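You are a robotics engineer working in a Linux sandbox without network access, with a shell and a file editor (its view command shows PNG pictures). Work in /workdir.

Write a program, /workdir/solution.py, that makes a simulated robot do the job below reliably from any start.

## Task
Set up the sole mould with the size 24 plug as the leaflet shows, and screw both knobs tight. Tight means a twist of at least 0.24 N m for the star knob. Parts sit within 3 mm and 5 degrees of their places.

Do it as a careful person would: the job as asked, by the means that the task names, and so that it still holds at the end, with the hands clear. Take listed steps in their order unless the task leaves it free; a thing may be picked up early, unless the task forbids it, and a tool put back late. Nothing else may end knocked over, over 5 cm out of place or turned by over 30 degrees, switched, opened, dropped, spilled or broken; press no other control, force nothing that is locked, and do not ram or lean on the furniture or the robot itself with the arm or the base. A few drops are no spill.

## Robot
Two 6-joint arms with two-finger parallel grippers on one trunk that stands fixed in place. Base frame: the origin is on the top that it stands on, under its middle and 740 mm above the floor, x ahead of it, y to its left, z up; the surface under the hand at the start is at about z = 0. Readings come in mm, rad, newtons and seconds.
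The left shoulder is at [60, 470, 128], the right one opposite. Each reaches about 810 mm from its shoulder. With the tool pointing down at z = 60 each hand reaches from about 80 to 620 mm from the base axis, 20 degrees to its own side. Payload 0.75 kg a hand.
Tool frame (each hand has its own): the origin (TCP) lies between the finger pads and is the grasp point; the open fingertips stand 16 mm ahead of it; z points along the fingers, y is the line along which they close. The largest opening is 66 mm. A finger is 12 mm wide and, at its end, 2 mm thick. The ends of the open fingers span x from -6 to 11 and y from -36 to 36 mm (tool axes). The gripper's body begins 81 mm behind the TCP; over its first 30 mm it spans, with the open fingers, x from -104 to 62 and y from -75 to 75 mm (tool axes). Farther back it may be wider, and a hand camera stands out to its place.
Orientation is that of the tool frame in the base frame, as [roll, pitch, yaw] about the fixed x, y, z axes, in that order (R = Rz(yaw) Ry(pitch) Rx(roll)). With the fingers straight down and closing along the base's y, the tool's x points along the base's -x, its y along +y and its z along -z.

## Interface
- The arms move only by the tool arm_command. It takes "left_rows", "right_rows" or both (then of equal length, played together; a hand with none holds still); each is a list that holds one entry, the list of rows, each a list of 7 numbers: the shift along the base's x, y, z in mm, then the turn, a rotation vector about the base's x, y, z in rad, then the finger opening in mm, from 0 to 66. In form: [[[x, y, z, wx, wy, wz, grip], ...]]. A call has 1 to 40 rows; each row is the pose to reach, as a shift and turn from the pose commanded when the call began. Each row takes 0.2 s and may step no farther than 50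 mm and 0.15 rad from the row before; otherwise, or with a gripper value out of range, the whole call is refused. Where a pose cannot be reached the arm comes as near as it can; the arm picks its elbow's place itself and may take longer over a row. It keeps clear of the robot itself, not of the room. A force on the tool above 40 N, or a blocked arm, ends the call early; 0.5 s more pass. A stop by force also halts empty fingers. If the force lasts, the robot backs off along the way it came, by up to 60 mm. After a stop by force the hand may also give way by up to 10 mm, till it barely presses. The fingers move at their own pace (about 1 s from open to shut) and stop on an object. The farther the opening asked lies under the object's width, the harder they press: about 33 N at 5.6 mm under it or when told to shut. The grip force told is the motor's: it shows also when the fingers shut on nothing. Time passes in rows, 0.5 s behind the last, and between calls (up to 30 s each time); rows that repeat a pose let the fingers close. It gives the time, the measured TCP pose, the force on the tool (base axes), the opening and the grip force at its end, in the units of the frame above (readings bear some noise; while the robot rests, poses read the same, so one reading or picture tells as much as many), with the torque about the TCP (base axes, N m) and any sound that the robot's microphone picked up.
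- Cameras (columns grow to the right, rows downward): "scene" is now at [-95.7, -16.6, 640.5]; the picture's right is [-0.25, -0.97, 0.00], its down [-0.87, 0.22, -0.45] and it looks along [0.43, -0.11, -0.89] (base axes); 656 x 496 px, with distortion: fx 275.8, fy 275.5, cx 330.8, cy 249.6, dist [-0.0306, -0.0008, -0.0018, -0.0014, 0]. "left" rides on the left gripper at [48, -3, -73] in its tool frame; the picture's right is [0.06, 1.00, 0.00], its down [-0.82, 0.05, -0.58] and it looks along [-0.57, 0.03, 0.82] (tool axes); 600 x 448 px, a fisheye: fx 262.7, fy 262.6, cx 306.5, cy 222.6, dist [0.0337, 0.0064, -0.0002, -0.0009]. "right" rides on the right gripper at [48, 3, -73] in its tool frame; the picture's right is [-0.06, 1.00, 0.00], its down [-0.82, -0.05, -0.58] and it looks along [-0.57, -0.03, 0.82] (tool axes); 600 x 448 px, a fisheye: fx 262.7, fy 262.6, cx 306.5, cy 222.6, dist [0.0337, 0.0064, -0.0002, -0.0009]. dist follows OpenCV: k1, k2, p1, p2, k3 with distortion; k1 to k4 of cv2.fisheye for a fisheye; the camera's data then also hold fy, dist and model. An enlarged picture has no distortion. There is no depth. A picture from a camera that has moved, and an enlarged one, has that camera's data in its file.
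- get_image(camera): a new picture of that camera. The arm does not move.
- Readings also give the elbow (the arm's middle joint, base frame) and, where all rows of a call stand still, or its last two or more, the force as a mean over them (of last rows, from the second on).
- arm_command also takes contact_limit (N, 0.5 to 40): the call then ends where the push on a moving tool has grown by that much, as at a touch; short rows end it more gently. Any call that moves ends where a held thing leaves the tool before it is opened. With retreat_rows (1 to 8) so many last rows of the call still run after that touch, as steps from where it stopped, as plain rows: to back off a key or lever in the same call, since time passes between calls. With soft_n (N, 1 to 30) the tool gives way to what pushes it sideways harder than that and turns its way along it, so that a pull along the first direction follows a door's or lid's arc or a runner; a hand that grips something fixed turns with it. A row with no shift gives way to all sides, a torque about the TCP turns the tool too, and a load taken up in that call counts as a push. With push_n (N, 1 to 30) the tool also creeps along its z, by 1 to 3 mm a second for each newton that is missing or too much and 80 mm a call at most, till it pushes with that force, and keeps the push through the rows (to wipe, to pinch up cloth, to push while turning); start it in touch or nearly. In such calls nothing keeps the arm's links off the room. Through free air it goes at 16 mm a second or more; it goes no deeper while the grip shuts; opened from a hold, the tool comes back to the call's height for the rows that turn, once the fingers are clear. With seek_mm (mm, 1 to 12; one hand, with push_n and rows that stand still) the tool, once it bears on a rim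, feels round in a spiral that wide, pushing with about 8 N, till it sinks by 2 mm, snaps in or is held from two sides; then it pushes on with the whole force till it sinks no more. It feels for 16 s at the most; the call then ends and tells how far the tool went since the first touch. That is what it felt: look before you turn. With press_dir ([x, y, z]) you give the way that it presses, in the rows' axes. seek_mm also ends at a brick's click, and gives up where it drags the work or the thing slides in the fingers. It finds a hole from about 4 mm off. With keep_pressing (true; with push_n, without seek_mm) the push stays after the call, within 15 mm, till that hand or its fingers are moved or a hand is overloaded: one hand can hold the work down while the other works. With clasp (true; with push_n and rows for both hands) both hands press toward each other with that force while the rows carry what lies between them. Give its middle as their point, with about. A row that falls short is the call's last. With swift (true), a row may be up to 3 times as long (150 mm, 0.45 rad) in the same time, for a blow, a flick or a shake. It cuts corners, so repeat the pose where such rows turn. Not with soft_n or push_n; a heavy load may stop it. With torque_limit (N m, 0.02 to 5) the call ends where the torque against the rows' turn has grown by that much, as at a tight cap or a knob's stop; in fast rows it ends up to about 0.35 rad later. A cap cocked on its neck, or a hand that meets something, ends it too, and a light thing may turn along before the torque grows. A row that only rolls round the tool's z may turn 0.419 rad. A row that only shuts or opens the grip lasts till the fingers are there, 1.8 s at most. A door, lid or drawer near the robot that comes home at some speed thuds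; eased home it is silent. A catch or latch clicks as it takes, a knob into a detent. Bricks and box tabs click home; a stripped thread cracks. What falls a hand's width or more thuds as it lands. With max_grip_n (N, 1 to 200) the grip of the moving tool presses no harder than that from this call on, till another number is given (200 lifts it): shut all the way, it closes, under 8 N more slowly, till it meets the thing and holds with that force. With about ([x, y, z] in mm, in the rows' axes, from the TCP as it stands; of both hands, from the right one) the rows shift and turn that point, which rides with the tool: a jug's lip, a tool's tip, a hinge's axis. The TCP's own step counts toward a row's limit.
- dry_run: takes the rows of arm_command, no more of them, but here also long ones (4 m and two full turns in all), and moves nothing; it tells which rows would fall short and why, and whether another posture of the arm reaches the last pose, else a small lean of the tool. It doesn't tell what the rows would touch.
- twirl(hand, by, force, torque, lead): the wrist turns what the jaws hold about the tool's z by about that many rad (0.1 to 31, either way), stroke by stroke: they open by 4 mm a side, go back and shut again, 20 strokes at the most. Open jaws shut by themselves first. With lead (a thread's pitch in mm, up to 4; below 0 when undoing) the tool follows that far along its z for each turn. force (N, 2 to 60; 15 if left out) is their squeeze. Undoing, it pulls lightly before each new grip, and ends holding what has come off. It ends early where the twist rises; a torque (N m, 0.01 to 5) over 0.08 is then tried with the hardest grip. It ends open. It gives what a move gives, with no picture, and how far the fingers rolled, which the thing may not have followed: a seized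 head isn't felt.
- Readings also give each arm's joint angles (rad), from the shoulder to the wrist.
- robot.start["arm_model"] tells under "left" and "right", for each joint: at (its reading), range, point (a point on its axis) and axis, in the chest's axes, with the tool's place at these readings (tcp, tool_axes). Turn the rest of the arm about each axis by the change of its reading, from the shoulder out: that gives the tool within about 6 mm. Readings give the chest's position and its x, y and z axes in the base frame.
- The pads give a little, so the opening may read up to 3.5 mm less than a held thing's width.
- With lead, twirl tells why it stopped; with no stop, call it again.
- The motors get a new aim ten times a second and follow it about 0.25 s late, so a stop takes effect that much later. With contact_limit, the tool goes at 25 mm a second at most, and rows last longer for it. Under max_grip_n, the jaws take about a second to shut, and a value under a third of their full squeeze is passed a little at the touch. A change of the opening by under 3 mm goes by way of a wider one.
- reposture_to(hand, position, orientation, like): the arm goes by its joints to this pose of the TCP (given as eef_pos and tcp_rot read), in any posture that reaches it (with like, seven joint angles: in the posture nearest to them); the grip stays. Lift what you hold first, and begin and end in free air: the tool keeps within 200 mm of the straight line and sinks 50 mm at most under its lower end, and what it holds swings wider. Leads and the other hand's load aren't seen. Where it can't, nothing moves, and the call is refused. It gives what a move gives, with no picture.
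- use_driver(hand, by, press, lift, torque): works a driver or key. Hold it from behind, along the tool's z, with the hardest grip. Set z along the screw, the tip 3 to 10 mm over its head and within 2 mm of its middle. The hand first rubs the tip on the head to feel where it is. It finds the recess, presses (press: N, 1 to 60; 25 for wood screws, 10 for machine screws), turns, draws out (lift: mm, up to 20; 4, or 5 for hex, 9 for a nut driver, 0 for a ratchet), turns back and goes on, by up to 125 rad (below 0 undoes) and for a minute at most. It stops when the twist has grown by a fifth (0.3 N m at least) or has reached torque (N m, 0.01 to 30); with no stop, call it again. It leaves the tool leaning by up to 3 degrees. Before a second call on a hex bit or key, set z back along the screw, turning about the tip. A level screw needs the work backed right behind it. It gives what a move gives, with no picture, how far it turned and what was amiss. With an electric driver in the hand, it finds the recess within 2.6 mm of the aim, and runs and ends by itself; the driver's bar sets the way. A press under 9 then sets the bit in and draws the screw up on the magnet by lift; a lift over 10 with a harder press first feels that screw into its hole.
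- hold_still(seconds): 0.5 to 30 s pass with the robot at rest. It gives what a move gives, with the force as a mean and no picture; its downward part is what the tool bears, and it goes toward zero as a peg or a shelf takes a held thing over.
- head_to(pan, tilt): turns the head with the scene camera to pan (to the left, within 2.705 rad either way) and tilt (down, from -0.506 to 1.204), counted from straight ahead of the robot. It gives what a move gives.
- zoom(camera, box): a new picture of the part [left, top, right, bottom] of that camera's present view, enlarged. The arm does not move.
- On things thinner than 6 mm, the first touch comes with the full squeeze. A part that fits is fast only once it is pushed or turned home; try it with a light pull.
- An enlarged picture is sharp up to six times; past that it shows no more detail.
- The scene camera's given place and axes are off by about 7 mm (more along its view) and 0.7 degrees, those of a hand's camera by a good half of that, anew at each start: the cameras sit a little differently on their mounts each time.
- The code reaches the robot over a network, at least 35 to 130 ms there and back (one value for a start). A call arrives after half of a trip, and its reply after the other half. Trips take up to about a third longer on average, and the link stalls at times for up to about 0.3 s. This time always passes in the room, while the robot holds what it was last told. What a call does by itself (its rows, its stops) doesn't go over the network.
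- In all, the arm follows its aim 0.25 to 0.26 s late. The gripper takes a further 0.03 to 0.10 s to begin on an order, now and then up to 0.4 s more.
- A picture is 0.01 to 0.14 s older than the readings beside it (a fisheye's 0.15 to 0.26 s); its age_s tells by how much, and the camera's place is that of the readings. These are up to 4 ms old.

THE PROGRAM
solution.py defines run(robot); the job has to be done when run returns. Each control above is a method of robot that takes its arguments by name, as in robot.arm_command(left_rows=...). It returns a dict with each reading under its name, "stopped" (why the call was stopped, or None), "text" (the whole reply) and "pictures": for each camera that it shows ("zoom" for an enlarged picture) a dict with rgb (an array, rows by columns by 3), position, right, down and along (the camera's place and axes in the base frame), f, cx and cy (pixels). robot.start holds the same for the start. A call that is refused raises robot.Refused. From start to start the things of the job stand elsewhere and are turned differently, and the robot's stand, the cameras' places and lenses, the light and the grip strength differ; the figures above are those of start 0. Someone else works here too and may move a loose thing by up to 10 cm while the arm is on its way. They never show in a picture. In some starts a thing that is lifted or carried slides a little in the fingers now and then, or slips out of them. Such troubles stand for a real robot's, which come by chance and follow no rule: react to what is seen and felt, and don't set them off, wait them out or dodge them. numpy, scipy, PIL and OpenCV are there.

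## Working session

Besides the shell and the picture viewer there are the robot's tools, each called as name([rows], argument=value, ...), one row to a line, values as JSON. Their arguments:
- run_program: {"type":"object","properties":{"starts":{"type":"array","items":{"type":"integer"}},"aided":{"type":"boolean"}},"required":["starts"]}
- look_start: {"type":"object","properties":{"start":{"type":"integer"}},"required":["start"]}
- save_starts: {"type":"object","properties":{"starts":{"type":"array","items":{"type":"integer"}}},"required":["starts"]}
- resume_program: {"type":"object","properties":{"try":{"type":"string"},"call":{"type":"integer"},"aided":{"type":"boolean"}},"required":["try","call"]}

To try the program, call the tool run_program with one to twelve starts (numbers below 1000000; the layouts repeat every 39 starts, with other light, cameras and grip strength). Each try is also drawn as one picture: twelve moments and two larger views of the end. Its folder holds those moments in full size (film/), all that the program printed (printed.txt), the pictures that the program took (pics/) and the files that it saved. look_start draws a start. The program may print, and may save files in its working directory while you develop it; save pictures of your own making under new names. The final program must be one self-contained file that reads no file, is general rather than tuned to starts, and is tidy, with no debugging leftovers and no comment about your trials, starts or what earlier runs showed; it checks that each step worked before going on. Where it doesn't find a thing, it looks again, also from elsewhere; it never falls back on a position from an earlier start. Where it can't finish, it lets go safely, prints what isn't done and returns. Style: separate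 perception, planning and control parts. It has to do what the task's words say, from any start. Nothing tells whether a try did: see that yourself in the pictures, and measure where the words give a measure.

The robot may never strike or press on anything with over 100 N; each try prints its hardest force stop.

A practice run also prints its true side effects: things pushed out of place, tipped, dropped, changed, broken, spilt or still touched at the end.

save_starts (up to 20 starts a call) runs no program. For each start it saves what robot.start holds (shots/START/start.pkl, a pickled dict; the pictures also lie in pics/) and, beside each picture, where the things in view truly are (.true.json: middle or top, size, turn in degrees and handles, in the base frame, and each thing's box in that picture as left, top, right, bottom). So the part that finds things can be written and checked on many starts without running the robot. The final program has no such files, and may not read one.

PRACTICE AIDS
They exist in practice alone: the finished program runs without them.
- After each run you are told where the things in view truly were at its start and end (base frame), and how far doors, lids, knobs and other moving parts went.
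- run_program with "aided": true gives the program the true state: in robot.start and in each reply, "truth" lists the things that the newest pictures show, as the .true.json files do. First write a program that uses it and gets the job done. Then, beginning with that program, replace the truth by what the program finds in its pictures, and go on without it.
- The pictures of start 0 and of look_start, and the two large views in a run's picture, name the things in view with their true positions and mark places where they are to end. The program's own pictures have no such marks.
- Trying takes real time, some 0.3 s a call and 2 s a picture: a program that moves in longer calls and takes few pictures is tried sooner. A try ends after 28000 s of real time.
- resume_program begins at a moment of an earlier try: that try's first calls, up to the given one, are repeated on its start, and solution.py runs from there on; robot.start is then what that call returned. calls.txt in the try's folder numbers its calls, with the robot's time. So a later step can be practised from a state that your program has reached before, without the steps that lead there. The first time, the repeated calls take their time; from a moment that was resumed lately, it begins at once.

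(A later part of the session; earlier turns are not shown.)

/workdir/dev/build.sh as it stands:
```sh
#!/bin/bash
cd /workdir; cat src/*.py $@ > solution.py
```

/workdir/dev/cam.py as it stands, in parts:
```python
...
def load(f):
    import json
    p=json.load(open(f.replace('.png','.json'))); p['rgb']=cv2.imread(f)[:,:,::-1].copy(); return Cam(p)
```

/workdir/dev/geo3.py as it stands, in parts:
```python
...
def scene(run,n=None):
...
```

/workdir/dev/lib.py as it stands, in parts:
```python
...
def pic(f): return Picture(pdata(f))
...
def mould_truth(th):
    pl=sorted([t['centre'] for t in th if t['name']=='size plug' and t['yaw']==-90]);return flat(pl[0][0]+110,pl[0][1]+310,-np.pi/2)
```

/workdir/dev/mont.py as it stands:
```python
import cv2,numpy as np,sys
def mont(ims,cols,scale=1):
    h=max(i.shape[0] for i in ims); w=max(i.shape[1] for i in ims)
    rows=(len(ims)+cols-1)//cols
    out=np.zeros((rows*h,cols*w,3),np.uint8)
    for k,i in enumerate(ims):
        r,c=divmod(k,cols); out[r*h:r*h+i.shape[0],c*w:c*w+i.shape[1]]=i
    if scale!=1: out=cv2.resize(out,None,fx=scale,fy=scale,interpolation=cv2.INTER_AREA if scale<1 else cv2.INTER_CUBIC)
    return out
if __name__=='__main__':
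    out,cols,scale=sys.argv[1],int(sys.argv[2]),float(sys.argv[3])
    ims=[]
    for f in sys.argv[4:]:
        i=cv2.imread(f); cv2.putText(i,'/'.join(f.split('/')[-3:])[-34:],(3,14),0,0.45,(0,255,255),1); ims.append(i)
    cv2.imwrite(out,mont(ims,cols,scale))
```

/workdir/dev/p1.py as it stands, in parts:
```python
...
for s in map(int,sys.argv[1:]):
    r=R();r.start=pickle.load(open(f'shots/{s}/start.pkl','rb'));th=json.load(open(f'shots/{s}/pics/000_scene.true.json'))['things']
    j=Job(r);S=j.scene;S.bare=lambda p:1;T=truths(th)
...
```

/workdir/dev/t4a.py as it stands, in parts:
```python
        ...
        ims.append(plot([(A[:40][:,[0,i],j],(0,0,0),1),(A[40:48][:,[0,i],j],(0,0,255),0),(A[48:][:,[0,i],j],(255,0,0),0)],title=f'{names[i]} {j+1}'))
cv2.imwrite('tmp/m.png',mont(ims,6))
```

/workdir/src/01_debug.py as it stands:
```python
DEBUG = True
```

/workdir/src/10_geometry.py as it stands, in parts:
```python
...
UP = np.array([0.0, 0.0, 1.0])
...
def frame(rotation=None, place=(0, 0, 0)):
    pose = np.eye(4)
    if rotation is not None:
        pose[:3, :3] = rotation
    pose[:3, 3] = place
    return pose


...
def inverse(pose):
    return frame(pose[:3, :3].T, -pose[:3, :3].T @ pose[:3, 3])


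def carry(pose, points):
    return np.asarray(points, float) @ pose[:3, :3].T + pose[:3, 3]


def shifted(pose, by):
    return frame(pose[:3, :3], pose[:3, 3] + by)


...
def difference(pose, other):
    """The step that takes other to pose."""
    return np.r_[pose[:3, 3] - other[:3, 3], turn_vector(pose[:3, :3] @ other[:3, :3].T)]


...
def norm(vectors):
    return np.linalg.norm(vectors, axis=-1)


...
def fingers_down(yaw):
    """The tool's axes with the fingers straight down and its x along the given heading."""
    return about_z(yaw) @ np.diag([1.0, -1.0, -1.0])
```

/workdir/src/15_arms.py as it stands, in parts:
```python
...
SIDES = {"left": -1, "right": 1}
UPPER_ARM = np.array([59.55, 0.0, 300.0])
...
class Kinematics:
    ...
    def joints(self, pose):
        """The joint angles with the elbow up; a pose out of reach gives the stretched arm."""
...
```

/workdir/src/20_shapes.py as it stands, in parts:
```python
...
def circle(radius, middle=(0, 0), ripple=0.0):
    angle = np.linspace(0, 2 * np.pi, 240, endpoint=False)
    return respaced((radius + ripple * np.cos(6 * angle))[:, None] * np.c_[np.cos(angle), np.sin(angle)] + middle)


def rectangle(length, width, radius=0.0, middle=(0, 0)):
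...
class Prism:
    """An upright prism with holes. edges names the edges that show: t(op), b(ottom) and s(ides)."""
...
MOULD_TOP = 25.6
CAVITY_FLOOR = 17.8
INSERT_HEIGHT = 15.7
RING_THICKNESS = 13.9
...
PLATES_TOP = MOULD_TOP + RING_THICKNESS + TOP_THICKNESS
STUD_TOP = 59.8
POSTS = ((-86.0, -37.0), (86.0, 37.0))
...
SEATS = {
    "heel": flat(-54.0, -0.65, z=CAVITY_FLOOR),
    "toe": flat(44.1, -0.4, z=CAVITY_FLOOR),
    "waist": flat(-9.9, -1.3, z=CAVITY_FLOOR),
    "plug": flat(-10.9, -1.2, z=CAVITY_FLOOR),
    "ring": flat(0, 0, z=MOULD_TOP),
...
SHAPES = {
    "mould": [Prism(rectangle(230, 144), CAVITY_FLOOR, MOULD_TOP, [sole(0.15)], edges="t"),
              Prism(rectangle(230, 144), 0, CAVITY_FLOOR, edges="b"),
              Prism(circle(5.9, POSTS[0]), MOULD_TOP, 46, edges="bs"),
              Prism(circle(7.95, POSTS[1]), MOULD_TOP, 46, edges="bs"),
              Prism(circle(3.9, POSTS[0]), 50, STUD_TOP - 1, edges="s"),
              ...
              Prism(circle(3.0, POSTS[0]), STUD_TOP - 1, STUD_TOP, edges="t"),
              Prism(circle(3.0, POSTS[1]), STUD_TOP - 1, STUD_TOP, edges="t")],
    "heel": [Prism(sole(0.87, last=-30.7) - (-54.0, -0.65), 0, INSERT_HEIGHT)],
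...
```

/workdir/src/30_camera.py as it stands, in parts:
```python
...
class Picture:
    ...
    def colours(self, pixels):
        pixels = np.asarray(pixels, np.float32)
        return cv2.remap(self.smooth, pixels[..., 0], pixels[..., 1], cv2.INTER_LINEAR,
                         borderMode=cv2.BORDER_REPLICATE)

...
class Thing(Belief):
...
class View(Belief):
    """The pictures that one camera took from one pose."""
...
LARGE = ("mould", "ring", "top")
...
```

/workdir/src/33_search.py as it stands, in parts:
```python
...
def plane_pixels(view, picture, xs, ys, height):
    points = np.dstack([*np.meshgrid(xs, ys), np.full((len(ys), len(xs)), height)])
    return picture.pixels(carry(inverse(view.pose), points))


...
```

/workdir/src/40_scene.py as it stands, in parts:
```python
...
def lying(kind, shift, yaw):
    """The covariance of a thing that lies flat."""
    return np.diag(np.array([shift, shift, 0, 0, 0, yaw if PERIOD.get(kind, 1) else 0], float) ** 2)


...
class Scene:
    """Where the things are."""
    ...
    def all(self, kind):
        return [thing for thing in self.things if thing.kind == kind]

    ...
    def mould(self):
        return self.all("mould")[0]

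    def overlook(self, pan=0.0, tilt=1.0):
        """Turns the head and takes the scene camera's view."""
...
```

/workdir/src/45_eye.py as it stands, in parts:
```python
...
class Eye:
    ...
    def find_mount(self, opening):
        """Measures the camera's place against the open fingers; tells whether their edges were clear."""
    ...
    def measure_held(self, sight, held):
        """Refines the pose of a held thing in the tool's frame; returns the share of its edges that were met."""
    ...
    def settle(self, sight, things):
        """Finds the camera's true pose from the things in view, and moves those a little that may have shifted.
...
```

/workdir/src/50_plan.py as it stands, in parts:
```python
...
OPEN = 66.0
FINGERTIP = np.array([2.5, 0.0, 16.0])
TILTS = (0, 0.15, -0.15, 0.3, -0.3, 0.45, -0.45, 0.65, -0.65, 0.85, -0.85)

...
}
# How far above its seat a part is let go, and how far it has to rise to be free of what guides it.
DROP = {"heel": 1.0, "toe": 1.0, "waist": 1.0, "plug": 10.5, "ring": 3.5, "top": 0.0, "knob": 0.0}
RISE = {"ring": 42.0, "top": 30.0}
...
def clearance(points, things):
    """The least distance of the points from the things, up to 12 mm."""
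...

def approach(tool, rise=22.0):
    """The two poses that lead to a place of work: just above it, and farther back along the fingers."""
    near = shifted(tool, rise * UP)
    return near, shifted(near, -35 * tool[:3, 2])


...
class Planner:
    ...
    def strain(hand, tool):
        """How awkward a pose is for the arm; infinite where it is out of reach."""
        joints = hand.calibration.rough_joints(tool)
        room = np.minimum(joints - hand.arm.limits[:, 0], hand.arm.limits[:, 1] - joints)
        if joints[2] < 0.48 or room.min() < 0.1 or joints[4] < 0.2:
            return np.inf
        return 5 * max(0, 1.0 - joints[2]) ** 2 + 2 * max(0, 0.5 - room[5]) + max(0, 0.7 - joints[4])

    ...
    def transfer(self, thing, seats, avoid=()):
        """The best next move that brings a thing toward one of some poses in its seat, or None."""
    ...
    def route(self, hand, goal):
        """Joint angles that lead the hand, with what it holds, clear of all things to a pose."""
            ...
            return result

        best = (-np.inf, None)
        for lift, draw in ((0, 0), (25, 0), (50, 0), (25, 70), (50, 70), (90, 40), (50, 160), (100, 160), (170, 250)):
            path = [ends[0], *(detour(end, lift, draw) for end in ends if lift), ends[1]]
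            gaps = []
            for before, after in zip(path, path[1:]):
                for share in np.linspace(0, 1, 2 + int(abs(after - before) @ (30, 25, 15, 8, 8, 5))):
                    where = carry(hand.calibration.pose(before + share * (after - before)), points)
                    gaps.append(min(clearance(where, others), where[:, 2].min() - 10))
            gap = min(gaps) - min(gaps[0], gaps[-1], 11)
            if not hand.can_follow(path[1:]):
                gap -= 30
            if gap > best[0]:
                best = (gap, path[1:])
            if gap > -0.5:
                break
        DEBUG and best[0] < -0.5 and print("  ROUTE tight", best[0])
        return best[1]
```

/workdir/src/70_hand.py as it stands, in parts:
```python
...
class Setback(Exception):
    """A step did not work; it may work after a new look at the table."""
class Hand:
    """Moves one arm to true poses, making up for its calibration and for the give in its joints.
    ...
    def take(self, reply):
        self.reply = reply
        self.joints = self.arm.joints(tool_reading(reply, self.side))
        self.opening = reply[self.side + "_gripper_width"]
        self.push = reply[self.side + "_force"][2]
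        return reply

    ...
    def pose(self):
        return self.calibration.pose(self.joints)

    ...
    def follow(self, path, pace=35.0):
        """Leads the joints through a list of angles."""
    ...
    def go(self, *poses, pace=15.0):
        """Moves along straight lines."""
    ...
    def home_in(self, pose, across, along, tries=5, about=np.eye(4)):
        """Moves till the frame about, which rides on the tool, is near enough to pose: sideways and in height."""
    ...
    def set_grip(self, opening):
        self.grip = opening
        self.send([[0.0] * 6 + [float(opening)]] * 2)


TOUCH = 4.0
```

run_program(starts=[11], aided=true)

```text
start 11: the program crashed; ended at 270 s after 146 calls; force stops 0; side effects: none; picture: runs/019_start11/film.png
truly, at the start (base frame, mm): heel insert middle [402.0, 225.0, 8.0], turned 45.0 degrees; waist insert middle [171.0, 2.0, 8.0], turned -136.0 degrees; toe insert middle [213.0, 229.0, 8.0], turned -121.0 degrees; size plug middle [99.0, 28.0, 8.0], turned -67.0 degrees; ring plate middle [356.0, 448.0, 7.0], turned -29.0 degrees; top plate middle [403.0, -266.0, 22.0], turned -1.0 degrees; star knob middle [115.0, -196.0, 14.0], turned -35.0 degrees; star knob middle [279.0, -148.0, 14.0], turned -96.0 degrees; sealed wax tin middle [595.0, -370.0, 30.0], turned -78.0 degrees; size plug middle [260.0, -310.0, 8.0], turned -90.0 degrees; size plug middle [205.0, -280.0, 8.0], turned -90.0 degrees
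truly, at the end (base frame, mm): heel insert middle [402.0, 225.0, 8.0], turned 45.0 degrees; waist insert middle [171.0, 2.0, 8.0], turned -136.0 degrees; toe insert middle [213.0, 229.0, 8.0], turned -121.0 degrees; size plug middle [99.0, 28.0, 8.0], turned -67.0 degrees; ring plate middle [356.0, 448.0, 7.0], turned -29.0 degrees; top plate middle [403.0, -266.0, 22.0], turned -1.0 degrees; star knob middle [115.0, -196.0, 14.0], turned -35.0 degrees; star knob middle [279.0, -148.0, 14.0], turned -96.0 degrees; size plug middle [205.0, -280.0, 8.0], turned -90.0 degrees; size plug middle [260.0, -310.0, 8.0], turned -90.0 degrees; sealed wax tin middle [595.0, -370.0, 30.0], turned -78.0 degrees
 -0.5  2.9  1.2 -1.2 -1.9 -1.2] sd [0.9 0.6 2.5 2.9 2.7 3.4 1.3]
[315, 10, 150] down35 mean [ 0.6  0.3 -3.  -2.2  2.3 -0.9 -0.7] sd [0.8 0.6 1.6 2.7 1.4 2.2 1. ]
[315, 10, 150] fix1 mean [-0.   0.3 -1.6 -1.6  0.5  1.   0.6] sd [0.3 0.6 2.3 3.1 2.7 2.7 0.5]
[315, 10, 150] fix2 mean [-0.3  0.3  1.9  3.4 -1.5  0.5  0.6] sd [0.5 0.6 2.3 4.9 2.6 2.2 1.1]
[315, 10, 150] fix3 mean [ 0.2 -0.5  0.3 -1.9 -0.2  0.6 -0.3] sd [0.3 0.6 0.8 1.3 2.2 0.8 1. ]
[315, 10, 150] side mean [ 0.4 -0.   0.6  0.8 -0.2  0.7  0.1] sd [0.7 0.5 1.9 3.8 2.9 0.7 1.4]
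[315, 10, 150] fix4 mean [-0.2  0.  -2.1 -2.5  2.  -0.6 -0.9] sd [0.6 0.7 0.9 3.1 2.8 1.7 0.7]
[315, 10, 150] down3 mean [ 0.1 -0.1 -0.  -0.3 -0.3 -0.4 -0.2] sd [0.5 0.5 1.1 2.2 1.9 2.1 1.3]
[315, 10, 150] up5 mean [-0.1  0.1  0.5  0.6  0.5 -0.3 -0.8] sd [0.4 0.4 1.6 2.1 2.3 2.5 0.9]
[315, -110, 150] route mean [-1.1 -1.1  0.1 -0.4 -0.5 -2.3 -1.5] sd [0.9 0.8 1.1 3.7 2.  0.9 0.6]
[315, -110, 150] down35 mean [ 0.9  0.8  0.8  2.  -1.  -0.2  0.2] sd [1.  1.  0.7 3.9 1.5 2.1 1.1]
[315, -110, 150] fix1 mean [-0.5  0.1 -1.5 -1.6  1.8  1.5  0. ] sd [0.4 0.7 0.9 1.  2.9 2.7 0.5]
[315, -110, 150] fix2 mean [ 0.2 -0.1  0.1 -1.7  0.5  0.5 -0.6] sd [0.4 0.9 0.7 2.6 2.4 3.9 0.7]
[315, -110, 150] fix3 mean [ 0.1  0.4  0.1  1.  -1.2  1.1 -0.3] sd [0.3 0.5 0.6 1.4 2.  3.  0.5]
[315, -110, 150] side mean [-0.5 -0.5  0.4 -1.   0.8 -0.2 -0.5] sd [0.6 0.3 1.1 2.3 2.8 2.9 0.8]
[315, -110, 150] fix4 mean [ 0.1  0.2 -0.3  0.9  0.2 -0.3 -0.5] sd [0.5 0.3 0.4 2.6 1.9 3.9 0.7]
[315, -110, 150] down3 mean [ 0.  -0.   0.4  0.6 -0.6 -0.5  0.1] sd [0.5 0.8 0.7 3.1 2.2 2.4 0.7]
[315, -110, 150] up5 mean [-0.2 -0.4 -1.2 -1.4  1.7 -0.  -0.2] sd [0.5 0.8 0.4 2.8 1.8 2.9 0.6]
Traceback (most recent call last):
  File "solution.py", line 1472, in run
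    h.follow([h.joints_for(shifted(B,[-60,-80,50]))]);h.follow([h.joints_for(B)]);T=B
    ~~~~~~~~^^^^^^^^^^^^^^^^^^^^^^^^^^^^^^^^^^^^^^^^^
  File "solution.py", line 1360, in follow
    self.send(rows)
    ~~~~~~~~~^^^^^^
  File "solution.py", line 1350, in send
    raise Setback(f"the {self.side} arm was stopped: {stopped}")
<run_path>.Setback: the right arm was stopped: stopped in row 10 (right hand): the arm was blocked (upper arm on something outside); the commanded pose is now the measured one
```

View /workdir/runs/019_start11/film.png

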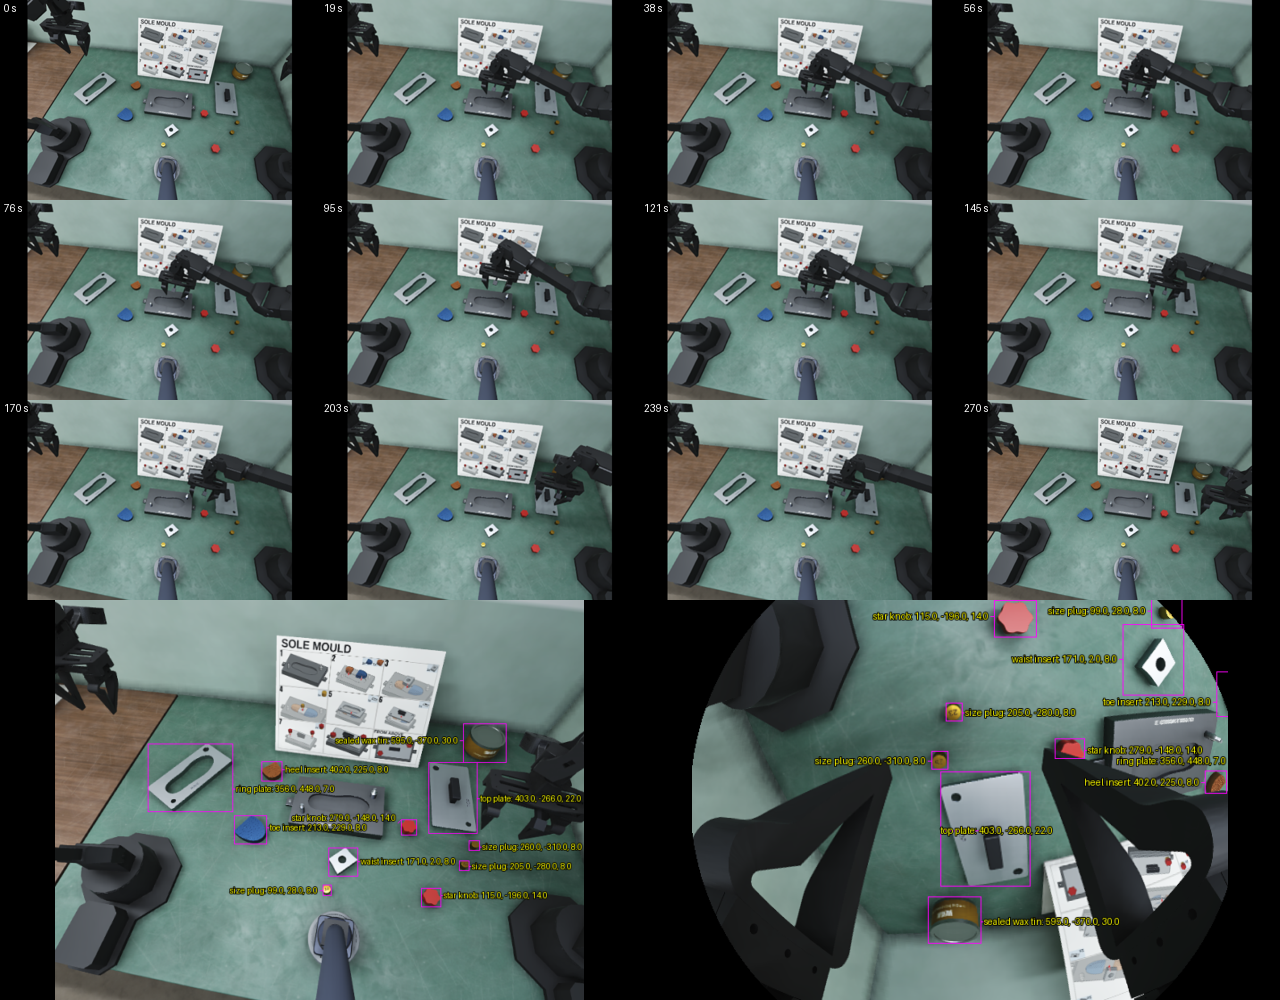

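```bash
cd /workdir; export OMP_NUM_THREADS=1 OPENBLAS_NUM_THREADS=1; cat > dev/wall.py <<'E'
from lib import *
ims=[]
for s in (0,1,3,6,11,15,26,29,37,9,20,30):
    f=glob.glob(f'shots/{s}/pics/*scene.png')[0];p=pic(f);v=View([p],p.reported)
    th=json.load(open(f.replace('.png','.true.json')));th=th if isinstance(th,list) else th.get('things',th)
    try: M=mould_truth(th)[:2,3]
    except Exception as e: M=(0,0)
    xs=np.arange(-300,900,3.);ys=np.arange(-900,900,3.)
    im=p.colours(plane_pixels(v,p,xs,ys,0)).astype(np.uint8).transpose(1,0,2)[::-1,::-1,::-1].copy()
    for y in (-700,-650,-600): c=int((897-y)/3);cv2.line(im,(c,0),(c,60),(0,0,255));cv2.line(im,(c,280),(c,400),(0,0,255))
    cv2.putText(im,f'{s} {M}',(5,15),0,.5,(0,0,255));ims.append(im[:,200:])
cv2.imwrite('tmp/m.png',mont(ims,4))
E
python dev/wall.py
```

```text
(no output)
```

View /workdir/tmp/m.png

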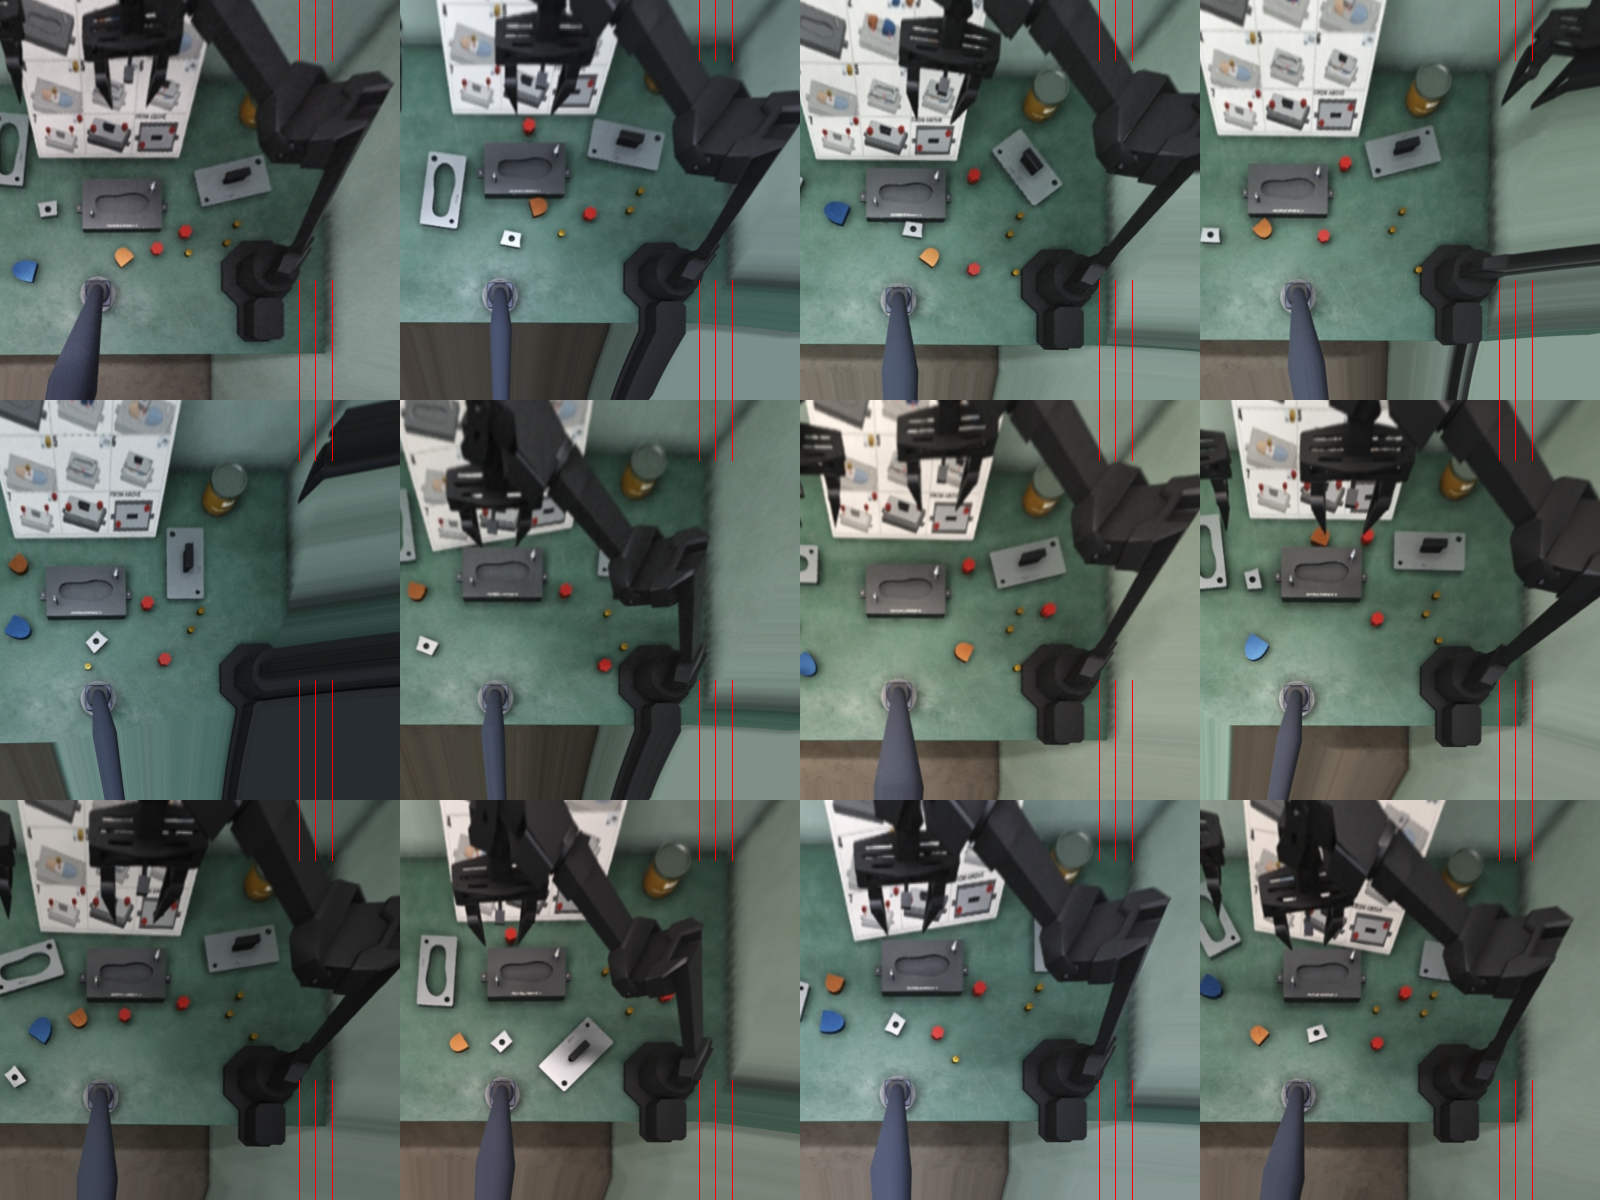

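```bash
cd /workdir; export OMP_NUM_THREADS=1 OPENBLAS_NUM_THREADS=1; python - <<'E'
import re
p='src/50_plan.py';s=open(p).read()
s=s.replace('''FINGERTIP = np.array([2.5, 0.0, 16.0])
''','''HALF_WIDTH = 570.0
FINGERTIP = np.array([2.5, 0.0, 16.0])
''')
s=s.replace('''def approach(tool, rise=22.0):''','''def elbow_room(joints):
    """How far the leaning upper arm keeps inside the robot's own width; a wall may stand beside it."""
    return 70 + UPPER_ARM[2] * np.sin(joints[1]) * np.sin(joints[0])


def approach(tool, rise=22.0):''')
s=s.replace("if joints[2] < 0.48 or room.min() < 0.1 or joints[4] < 0.2:","if joints[2] < 0.48 or room.min() < 0.1 or joints[4] < 0.2 or elbow_room(joints) < 0:")
s=s.replace('''                    where = carry(hand.calibration.pose(before + share * (after - before)), points)
                    gaps.append(min(clearance(where, others), where[:, 2].min() - 10))
''','''                    joints = before + share * (after - before)
                    where = carry(hand.calibration.pose(joints), points)
                    gaps.append(min(clearance(where, others), where[:, 2].min() - 10, elbow_room(joints) + 12,
                                    HALF_WIDTH - abs(where[:, 1]).max()))
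''')
open(p,'w').write(s)
E
cat dev/p1.py; python - <<'E'
import pickle,numpy as np
s=pickle.load(open('/workdir/shots/11/start.pkl','rb'));print(s['left_joint angles'],s['right_joint angles'])
E
```

```text
from lib import *
import lib,time
cv2.setNumThreads(1)
class R:
    Refused=KeyError
    def dry_run(s,**k): return {'text':'every row'}
for s in map(int,sys.argv[1:]):
    r=R();r.start=pickle.load(open(f'shots/{s}/start.pkl','rb'));th=json.load(open(f'shots/{s}/pics/000_scene.true.json'))['things']
    j=Job(r);S=j.scene;S.bare=lambda p:1;T=truths(th)
    try: M=mould_truth(th)
    except: continue
    S.things=[Thing(k,p) for k,p in T]+[Thing('mould',M)]+[Thing('leaflet',flat(*t['centre'][:2],np.radians(t['yaw']+90))@flat(-84,0)) for t in th if 'leaf' in t['name']]
    out=[];t0=time.time()
    for kind,post in[(k,0) for k in('heel','toe','waist','plug','ring','top')]+[('knob',0),('knob',1)]:
        c=[t for t in S.all(kind) if not t.seated and (kind!='plug' or abs(yaw_of(t.pose)+np.pi/2)>1e-6)]
        if not c: out.append(kind+'?');continue
        seats=[M@SEATS[kind]] if kind!='knob' else [M@flat(*POSTS[post],k*np.pi/6,PLATES_TOP) for k in range(12)]
        txt=kind
        for _ in range(3):
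            ms=[m for m in(j.planner.transfer(t,seats) for t in c) if m]
            if not ms: txt+=' NONE';break
            m=min(ms,key=lambda m:m.cost);txt+=' %s%.1f/%.2f'%(m.hand.side[0],m.cost,m.grasp.tilt);m.thing.pose=m.goal;c=[m.thing]
            if m.final: m.thing.seated=True;break
            txt+='>(%d,%d)'%tuple(m.goal[:2,3])
        out.append(txt)
    print(s,'%.0fs'%(time.time()-t0),' | '.join(out).replace('/0.00',''),flush=True)
[0.333, -0.286, 0.0, 1.614, -0.002, 1.827, 0.33] [0.0, -0.066, 0.0, 1.73, -0.003, 1.491, -0.003]
```

```bash
cd /workdir; export OMP_NUM_THREADS=1 OPENBLAS_NUM_THREADS=1; (python dev/p1.py $(seq 0 19) > tmp/pa.txt &  python dev/p1.py $(seq 20 38) > tmp/pb.txt; wait); cat tmp/pa.txt tmp/pb.txt | sed 's/ | /|/g' | cut -c1-230; ls runs/014_start11/pics | head -60 | tr '\n' ' '
```

```text
0 9s heel r0.0|toe l0.8/0.30|waist l0.2/-0.15|plug r0.2/0.15|ring l0.6/-0.30|top r0.0|knob r0.0|knob r0.0
1 12s heel r1.3|toe l0.8/0.45|waist r0.0|plug r0.0|ring l0.5/-0.30|top r0.0|knob r0.7|knob r1.4
2 12s heel l0.3/0.15|toe l0.8/0.45|waist l1.9/0.45>(205,0) r0.0|plug r0.2/0.15|ring l0.5/-0.30|top r0.0|knob r0.7|knob r0.0
3 15s heel r0.3/-0.15|toe l0.3/-0.15|waist r0.3/0.15|plug r0.7/0.45|ring l0.1|top r0.0|knob r1.6>(180,-25) l0.0|knob r0.0
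4 26s heel l0.0|toe l0.4/-0.15|waist l0.1|plug r0.0|ring l0.0|top r0.0|knob r1.6>(180,-25) l0.0|knob r1.9/0.45>(180,-175) r0.0
5 14s heel l0.0|toe l0.3/0.15|waist l0.0|plug r0.4/-0.30|ring l0.0|top r0.5/0.30|knob r1.6>(205,0) l0.0|knob r2.0/0.30>(205,-200) r0.1
6 15s heel l1.0/0.30|toe l0.2|waist l0.0|plug r0.9/0.45|ring l0.0|top r0.3/-0.15|knob l0.2|knob r0.0
7 16s heel l0.0|toe l0.4/-0.30|waist l0.0|plug l0.0|ring l0.0|top r0.5/0.30|knob r1.6>(230,0) l0.0|knob r0.1
8 9s heel r0.0|toe l0.8/0.45|waist l0.5/0.30|plug r0.4/0.30|ring l0.7/-0.30|top r0.0|knob l0.0|knob r0.0
9 16s heel l0.4/-0.15|toe l0.8/0.45|waist r0.0|plug r0.0|ring l0.5/0.30|top r0.0|knob r0.7|knob r3.1/-0.30>(230,-50) r0.0
10 13s heel l1.8/0.15>(155,25) r0.0|toe l1.0/0.45|waist r0.2/-0.15|plug r0.0|ring l0.5/-0.30|top r0.0|knob r0.7|knob r0.0
11 13s heel l0.0|toe l0.0|waist l0.0|plug l0.3/0.15|ring l0.0|top r0.4/0.15|knob r1.6>(180,-25) l0.0|knob r0.0
12 17s heel l0.0|toe l0.2/0.15|waist l0.5/0.15|plug r0.4/-0.30|ring l0.0|top r0.5/0.30|knob r1.6>(230,0) l0.0|knob r1.8/-0.15>(205,-200) r0.1
13 9s heel r0.0|toe l0.8/0.45|waist l0.5/0.30|plug r0.0|ring l0.9/-0.45|top r0.0|knob l0.0|knob r0.0
14 14s heel l1.2/0.30|toe l0.8/0.45|waist r0.1|plug r0.0|ring l0.5/0.30|top r0.0|knob l0.7|knob r1.9/0.45>(205,-200) r0.0
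15 22s heel l0.0|toe l0.7/-0.30|waist l0.2/0.15|plug r1.9/0.30>(255,-225) r0.2|ring l0.5/0.30|top r0.2/0.15|knob r1.6>(230,0) l0.0|knob r1.9/0.45>(155,-175) r0.0
16 19s heel l0.4/-0.15|toe l0.8/0.45|waist r0.0|plug r0.0|ring l0.5/-0.30|top r0.0|knob r0.7|knob l3.9/-0.30>(230,0) r0.0
17 19s heel l0.0|toe l0.2/0.15|waist l0.4/-0.30|plug r0.4/-0.30|ring l0.0|top r0.5/0.30|knob r1.6>(230,0) l0.0|knob r1.9/0.15>(130,-175) r0.1
18 18s heel l0.3|toe l0.2/-0.15|waist l0.0|plug l0.0|ring l0.0|top r0.5/0.30|knob r1.6>(230,0) l0.0|knob r1.9/0.15>(255,-225) r0.1
19 15s heel l0.0|toe l0.5/0.30|waist l0.4/0.30|plug r0.2|ring l0.2/-0.15|top r0.2/0.15|knob l1.1|knob r2.6/-0.30>(455,-200) r0.0
20 11s heel l0.3/0.15|toe l1.0/0.45|waist r0.0|plug r0.0|ring l0.5/-0.30|top r0.0|knob r0.7|knob r0.0
21 10s heel r0.1|toe l0.8/0.45|waist l0.5/0.30|plug r0.0|ring l0.5/-0.30|top r0.0|knob r0.7|knob r0.0
22 29s heel r0.0|toe l0.8/0.45|waist l0.7/-0.30|plug r0.0|ring l1.3/0.15|top r0.0|knob l0.0|knob r1.7/0.15>(255,-225) r0.0
23 19s heel l1.0/0.30|toe l0.7/-0.45|waist r0.1|plug r0.0|ring l0.5/-0.15|top r0.0|knob r0.1|knob r1.7/-0.15>(205,-200) r0.0
24 27s heel l0.2|toe r1.8/-0.15|waist l0.1|plug r0.0|ring l0.1|top r0.0|knob l0.0|knob r0.0
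25 33s heel r1.6|toe l0.8/0.45|waist l1.7/0.15>(205,0) r0.0|plug r0.0|ring l1.6>(180,100) r0.0|top r0.0|knob l0.1|knob r0.0
26 33s heel r0.3/-0.15|toe l1.8/0.30>(180,25) r0.0|waist l1.7/0.15>(180,25) r0.0|plug r0.7/0.45|ring l0.0|top r0.0|knob r1.6>(180,-25) l0.0|knob r0.0
27 10s heel l0.2/-0.15|toe l0.7/-0.45|waist l0.4/-0.15|plug r2.1/0.45|ring l0.4/-0.15|top r0.0|knob l0.0|knob r0.0
28 19s heel r0.6|toe l1.5/-0.45|waist l0.4/-0.15|plug r0.0|ring l0.4/-0.15|top r0.0|knob r0.1|knob r1.8/0.30>(130,-175) r0.0
29 7s heel r1.0/-0.15|toe l0.8/0.45|waist l0.5/0.30|plug r0.5/0.30|ring l0.5/0.30|top r0.0|knob r0.7|knob r0.0
30 9s heel l0.3/0.15|toe l0.8/0.45|waist r0.0|plug r0.0|ring l0.9/0.45|top r0.0|knob r0.7|knob r0.0
31 20s heel l0.4/-0.15|toe l0.8/0.45|waist l1.6>(230,0) r0.0|plug r0.0|ring l0.5/0.30|top r0.0|knob l0.0|knob r1.7/0.15>(255,-225) r0.0
32 9s heel l0.2/-0.15|toe l0.7/0.30|waist r0.0|plug r0.2/0.15|ring l0.0|top r0.0|knob r1.2|knob r0.0
33 16s heel l0.3/0.15|toe l0.8/0.45|waist r0.0|plug r0.0|ring l0.5/-0.30|top r0.0|knob r2.2|knob l2.9/-0.30>(230,0) r0.0
34 8s heel l0.3/0.15|toe l0.8/0.45|waist l0.5/0.30|plug r0.2/0.15|ring l0.5/0.30|top r0.0|knob r0.7|knob r0.0
35 6s heel l0.0|toe l0.5/-0.30|waist l0.2/-0.15|plug r0.2|ring l0.2/-0.15|top r0.2/0.15|knob l0.0|knob r0.0
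36 9s heel l0.0|toe l0.3/-0.15|waist l0.0|plug r0.7/0.45|ring l0.0|top r0.5/0.30|knob l0.0|knob r0.1
37 12s heel l0.3/0.15|toe l1.0/0.45|waist l1.7/0.15>(205,0) r0.0|plug r0.4/0.15|ring l0.6/-0.30|top r0.0|knob l0.6|knob r0.0
38 12s heel l0.4/-0.15|toe l0.9/-0.45|waist r0.0|plug r0.0|ring l0.5/-0.30|top r0.0|knob l0.0|knob r1.7/0.15>(230,-200) r0.0
000_left.json 000_left.png 000_right.json 000_right.png 000_scene.json 000_scene.png 008_scene.json 008_scene.png 009_zoom.json 009_zoom.png 010_zoom.json 010_zoom.png 011_zoom.json 011_zoom.png 013_zoom.json 013_zoom.png 014_zoom.json 014_zoom.png 015_zoom.json 015_zoom.png 017_zoom.json 017_zoom.png 018_zoom.json 018_zoom.png 019_zoom.json 019_zoom.png 020_zoom.json 020_zoom.png 021_zoom.json 021_zoom.png 022_zoom.json 022_zoom.png 026_left.json 026_left.png 027_zoom.json 027_zoom.png 028_left.json 028_left.png 031_left.json 031_left.png 035_left.json 035_left.png 038_left.json 038_left.png 042_left.json 042_left.png 052_left.json 052_left.png 066_left.json 066_left.png 070_left.json 070_left.png 077_left.json 077_left.png 086_left.json 086_left.png 090_left.json 090_left.png 103_left.json 103_left.png 
```

```bash
cd /workdir; export OMP_NUM_THREADS=1 OPENBLAS_NUM_THREADS=1; python - <<'E'
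p='src/50_plan.py';s=open(p).read()
s=s.replace('HALF_WIDTH = 570.0\n','WALL_Y = -570.0\n')
s=s.replace('''def elbow_room(joints):
    """How far the leaning upper arm keeps inside the robot's own width; a wall may stand beside it."""
    return 70 + UPPER_ARM[2] * np.sin(joints[1]) * np.sin(joints[0])
''','''def elbow_room(arm, joints):
    """How far the leaning upper arm keeps from the wall, which may stand right beside the robot."""
    return arm.shoulder[1] + UPPER_ARM[2] * np.sin(joints[1]) * np.sin(arm.sense * joints[0]) - WALL_Y - 30
''')
s=s.replace("or elbow_room(joints) < 0:","or elbow_room(hand.arm, joints) < 0:")
s=s.replace('''elbow_room(joints) + 12,
                                    HALF_WIDTH - abs(where[:, 1]).max()))''','''where[:, 1].min() - WALL_Y,
                                    elbow_room(hand.arm, joints) + 12))''')
s=s.replace('''# How far above its seat a part is let go, and how far it has to rise to be free of what guides it.
''','''# Heights above a part's seat: where it meets what guides it, where it is let go, and where it is well clear.
RIM = {"heel": MOULD_TOP - CAVITY_FLOOR, "toe": MOULD_TOP - CAVITY_FLOOR, "waist": INSERT_HEIGHT, "plug": INSERT_HEIGHT,
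       "ring": STUD_TOP - MOULD_TOP, "top": STUD_TOP - MOULD_TOP - RING_THICKNESS, "knob": STUD_TOP - PLATES_TOP}
''')
open(p,'w').write(s)
p='src/20_shapes.py';s=open(p).read()
s=s.replace('''Prism(circle(3.0, POSTS[1]), STUD_TOP - 1, STUD_TOP, edges="t")],''','''Prism(circle(3.0, POSTS[1]), STUD_TOP - 1, STUD_TOP, edges="t"),
              Prism(rectangle(266, 16), 2, CAVITY_FLOOR, edges="")],''')
open(p,'w').write(s)
E
cat > src/80_job.py <<'E'
class Job:
    def __init__(self, robot):
        self.robot = robot
        self.scene = Scene(robot)
        self.hands = [Hand(robot, side) for side in SIDES]
        self.planner = Planner(self.scene, self.hands)

    def park(self, hand):
        if not hand.parked:
            place = np.array([290, -450 * SIDES[hand.side], 300])
            hand.follow(self.planner.route(hand, frame(fingers_down(np.pi), place)), pace=48)
            hand.parked = True

    def survey(self):
        for hand in self.hands:
            self.park(hand)
        self.scene.survey(self.scene.overlook())

    def wake(self, hand):
        """Makes room for a hand, and before its first work lets it get its bearings over the mould."""
        for other in self.hands:
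            if other is not hand:
                self.park(other)
        if hand.eye.mount is not None:
            return
        for heading, height in ((0.7, 130), (-0.5, 110), (1.7, 120)):
            side = SIDES[hand.side]
            place = self.scene.mould.place + (-70, -90 * side, height)
            hand.follow(self.planner.route(hand, frame(fingers_down(np.pi + heading * side), place)))
            if hand.eye.mount is not None or hand.eye.find_mount(hand.opening):
                self.look(hand)

    def look(self, hand, target=None, focus=None):
        sight = hand.eye.take(hand.opening, focus)
        hand.joints = sight.joints
        if hand.held:
            hand.held.cov = np.diag(np.square([1.5, 0.7, 1.5, 0.03, 0.06, 0.03]))
            before = hand.held.pose
            share = hand.eye.measure_held(sight, hand.held)
            DEBUG and print("  held", round(share, 2), (difference(hand.held.pose, before) * [1, 1, 1, 57, 57, 57]).round(1))
        for thing in self.scene.things:
            thing.cov = lying(thing.kind, *((0, 0) if thing.kind in ("mould", "leaflet") else (2.0, 0.03) if thing is target else (0.6, 0.008)))
        shares = hand.eye.settle(sight, self.scene.things)
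        return sight, shares or {}

    def pick(self, move):
        hand, thing, grasp = move.hand, move.thing, move.grasp
        hand.grip = grasp.opening
        hand.follow(self.planner.route(hand, approach(thing.pose @ grasp.entry)[1]))
        if self.look(hand, thing)[1].get(thing, 0) < 0.55:
            raise Setback(f"the {thing.kind} is not where it was")
        hand.go(approach(thing.pose @ grasp.entry)[0])
        if self.look(hand, thing)[1].get(thing, 0) < 0.55:
            raise Setback(f"the {thing.kind} is not where it was")
        hand.home_in(shifted(thing.pose @ grasp.entry, 12 * UP), 1.5, 2.5)
        hand.home_in(shifted(thing.pose @ grasp.entry, 1.5 * UP), 1.5, 2, tries=2)
        hand.home_in(thing.pose @ grasp.tool, 1.3, 1.0)
        hand.set_grip(0)
        DEBUG and print("  gripped", hand.opening, grasp.width, hand.reply[hand.side + "_gripper_force"])
        self.scene.things.remove(thing)
        hand.held = Thing(thing.kind, inverse(hand.pose) @ thing.pose)
        hand.held.pose[1, 3] = inverse(grasp.tool)[1, 3]
        hand.go(*approach(hand.pose))
        self.look(hand)

    def hover(self, hand, pose, across):
        """Brings the held part to a pose and makes sure of it by eye."""
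        for _ in range(4):
            hand.home_in(pose, across, 1.2, about=hand.held.pose, tries=6)
            self.look(hand)
            miss = difference(pose, hand.pose @ hand.held.pose)
            DEBUG and print("  hover", (miss * [1, 1, 1, 57, 57, 57]).round(1))
            if norm(miss[:2]) + 25 * norm(miss[3:]) < across + 0.2 and abs(miss[2]) < 2:
                break

    def sink(self, hand, level):
        """Lowers the held part in short steps to a level; tells whether it got there without meeting anything."""
        for _ in range(20):
            left = (hand.pose @ hand.held.pose)[2, 3] - level
            DEBUG and print("    sink", round(left, 1), hand.push)
            if left < 0.8 or hand.push > TOUCH:
                break
            hand.go(shifted(hand.pose, -min(3.0, left) * UP))
        return left < 0.8

    def seat(self, move):
        hand, kind, goal = move.hand, move.thing.kind, move.goal
        near, over = approach(shifted(goal, DROP[kind] * UP) @ inverse(hand.held.pose), RISE.get(kind, 22.0))
        hand.follow(self.planner.route(hand, over))
        self.look(hand)
        hand.go(shifted(goal, (RIM[kind] + 10) * UP) @ inverse(hand.held.pose))
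        self.look(hand)
        self.experiment(move)
E
cat > dev/ck.py <<'E'

import pickle,os,time
np.set_printoptions(precision=2,suppress=True,linewidth=200)
class Counting:
    def __init__(s,r,n=0): s.r=r;s.n=n;s.start=r.start;s.Refused=r.Refused
    def __getattr__(s,k):
        f=getattr(s.r,k)
        def g(**a):
            s.n+=1
            return f(**a)
        return g
def save(j,name,robot):
    class P(pickle.Pickler):
        def persistent_id(s,o):
            if o is robot: return 'robot'
            if isinstance(o,type) and globals().get(o.__name__) is o: return ('c',o.__name__)
            if isinstance(o,Prism):
                for k,v in SHAPES.items():
                    for i,p in enumerate(v):
                        if p is o: return ('p',k,i)
    print('CHECKPOINT',name,robot.n,j.hands[0].reply['time_s'],j.hands[1].reply['time_s'])
    with open(name+'.pkl','wb') as f: P(f).dump((j,robot.n))
def load(path,robot):
    class U(pickle.Unpickler):
        def persistent_load(s,i): return robot if i=='robot' else globals()[i[1]] if i[0]=='c' else SHAPES[i[1]][i[2]]
    j,robot.n=U(open(path,'rb')).load();return j
def rep(hand,goal,tag):
    print(tag,(difference(hand.pose@hand.held.pose,goal)*[1,1,1,57,57,57]).round(1),'F',hand.reply[hand.side+'_force'])
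E
cat > dev/x2.py <<'E'
def experiment(self,move):
    hand,goal,kind=move.hand,move.goal,move.thing.kind
    for k in range(4):
        self.hover(hand,shifted(goal,(RIM[kind]+2.5)*UP),.6)
        if kind in LARGE:
            self.sink(hand,goal[2,3]+RIM[kind]-7);self.look(hand);rep(hand,goal,'studs')
            self.hover(hand,shifted(goal,(RIM[kind]-7)*UP),.7)
        ok=self.sink(hand,goal[2,3]+max(DROP[kind],RIM[kind]-(4.5 if kind not in LARGE else 19)))
        self.look(hand);rep(hand,goal,'ENTERED' if ok else 'BLOCKED')
        if ok:
            ok=self.sink(hand,goal[2,3]+DROP[kind]);self.look(hand);rep(hand,goal,'DOWN' if ok else 'STUCK')
            if ok: break
        hand.go(shifted(hand.pose,4*UP))
    hand.set_grip(move.grasp.opening);t=move.thing;t.pose=goal;t.seated=True;self.scene.things.append(t);hand.held=None
    hand.go(*approach(hand.pose))
    print('share',self.look(hand,t)[1].get(t));print('RESULT',[(t.kind,(difference(t.pose,self.scene.mould.pose@SEATS[t.kind])*[1,1,1,57,57,57])[[0,1,5]].round(1).tolist()) for t in self.scene.things if t.seated])
Job.experiment=experiment
def run(robot):
    robot=Counting(robot);j=Job(robot);j.survey()
    for kind in('heel','toe','waist','plug','ring','top'):
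        t=max(j.scene.all(kind),key=lambda t:t.size or 0)
        m=j.planner.transfer(t,[j.scene.mould.pose@SEATS[kind]])
        print('MOVE',kind,m.hand.side,m.cost,m.grasp.tilt,m.final)
        if not m.final: break
        j.wake(m.hand);j.pick(m);j.seat(m);save(j,kind,robot)
E
dev/build.sh dev/ck.py dev/x2.py
```

```text
(no output)
```

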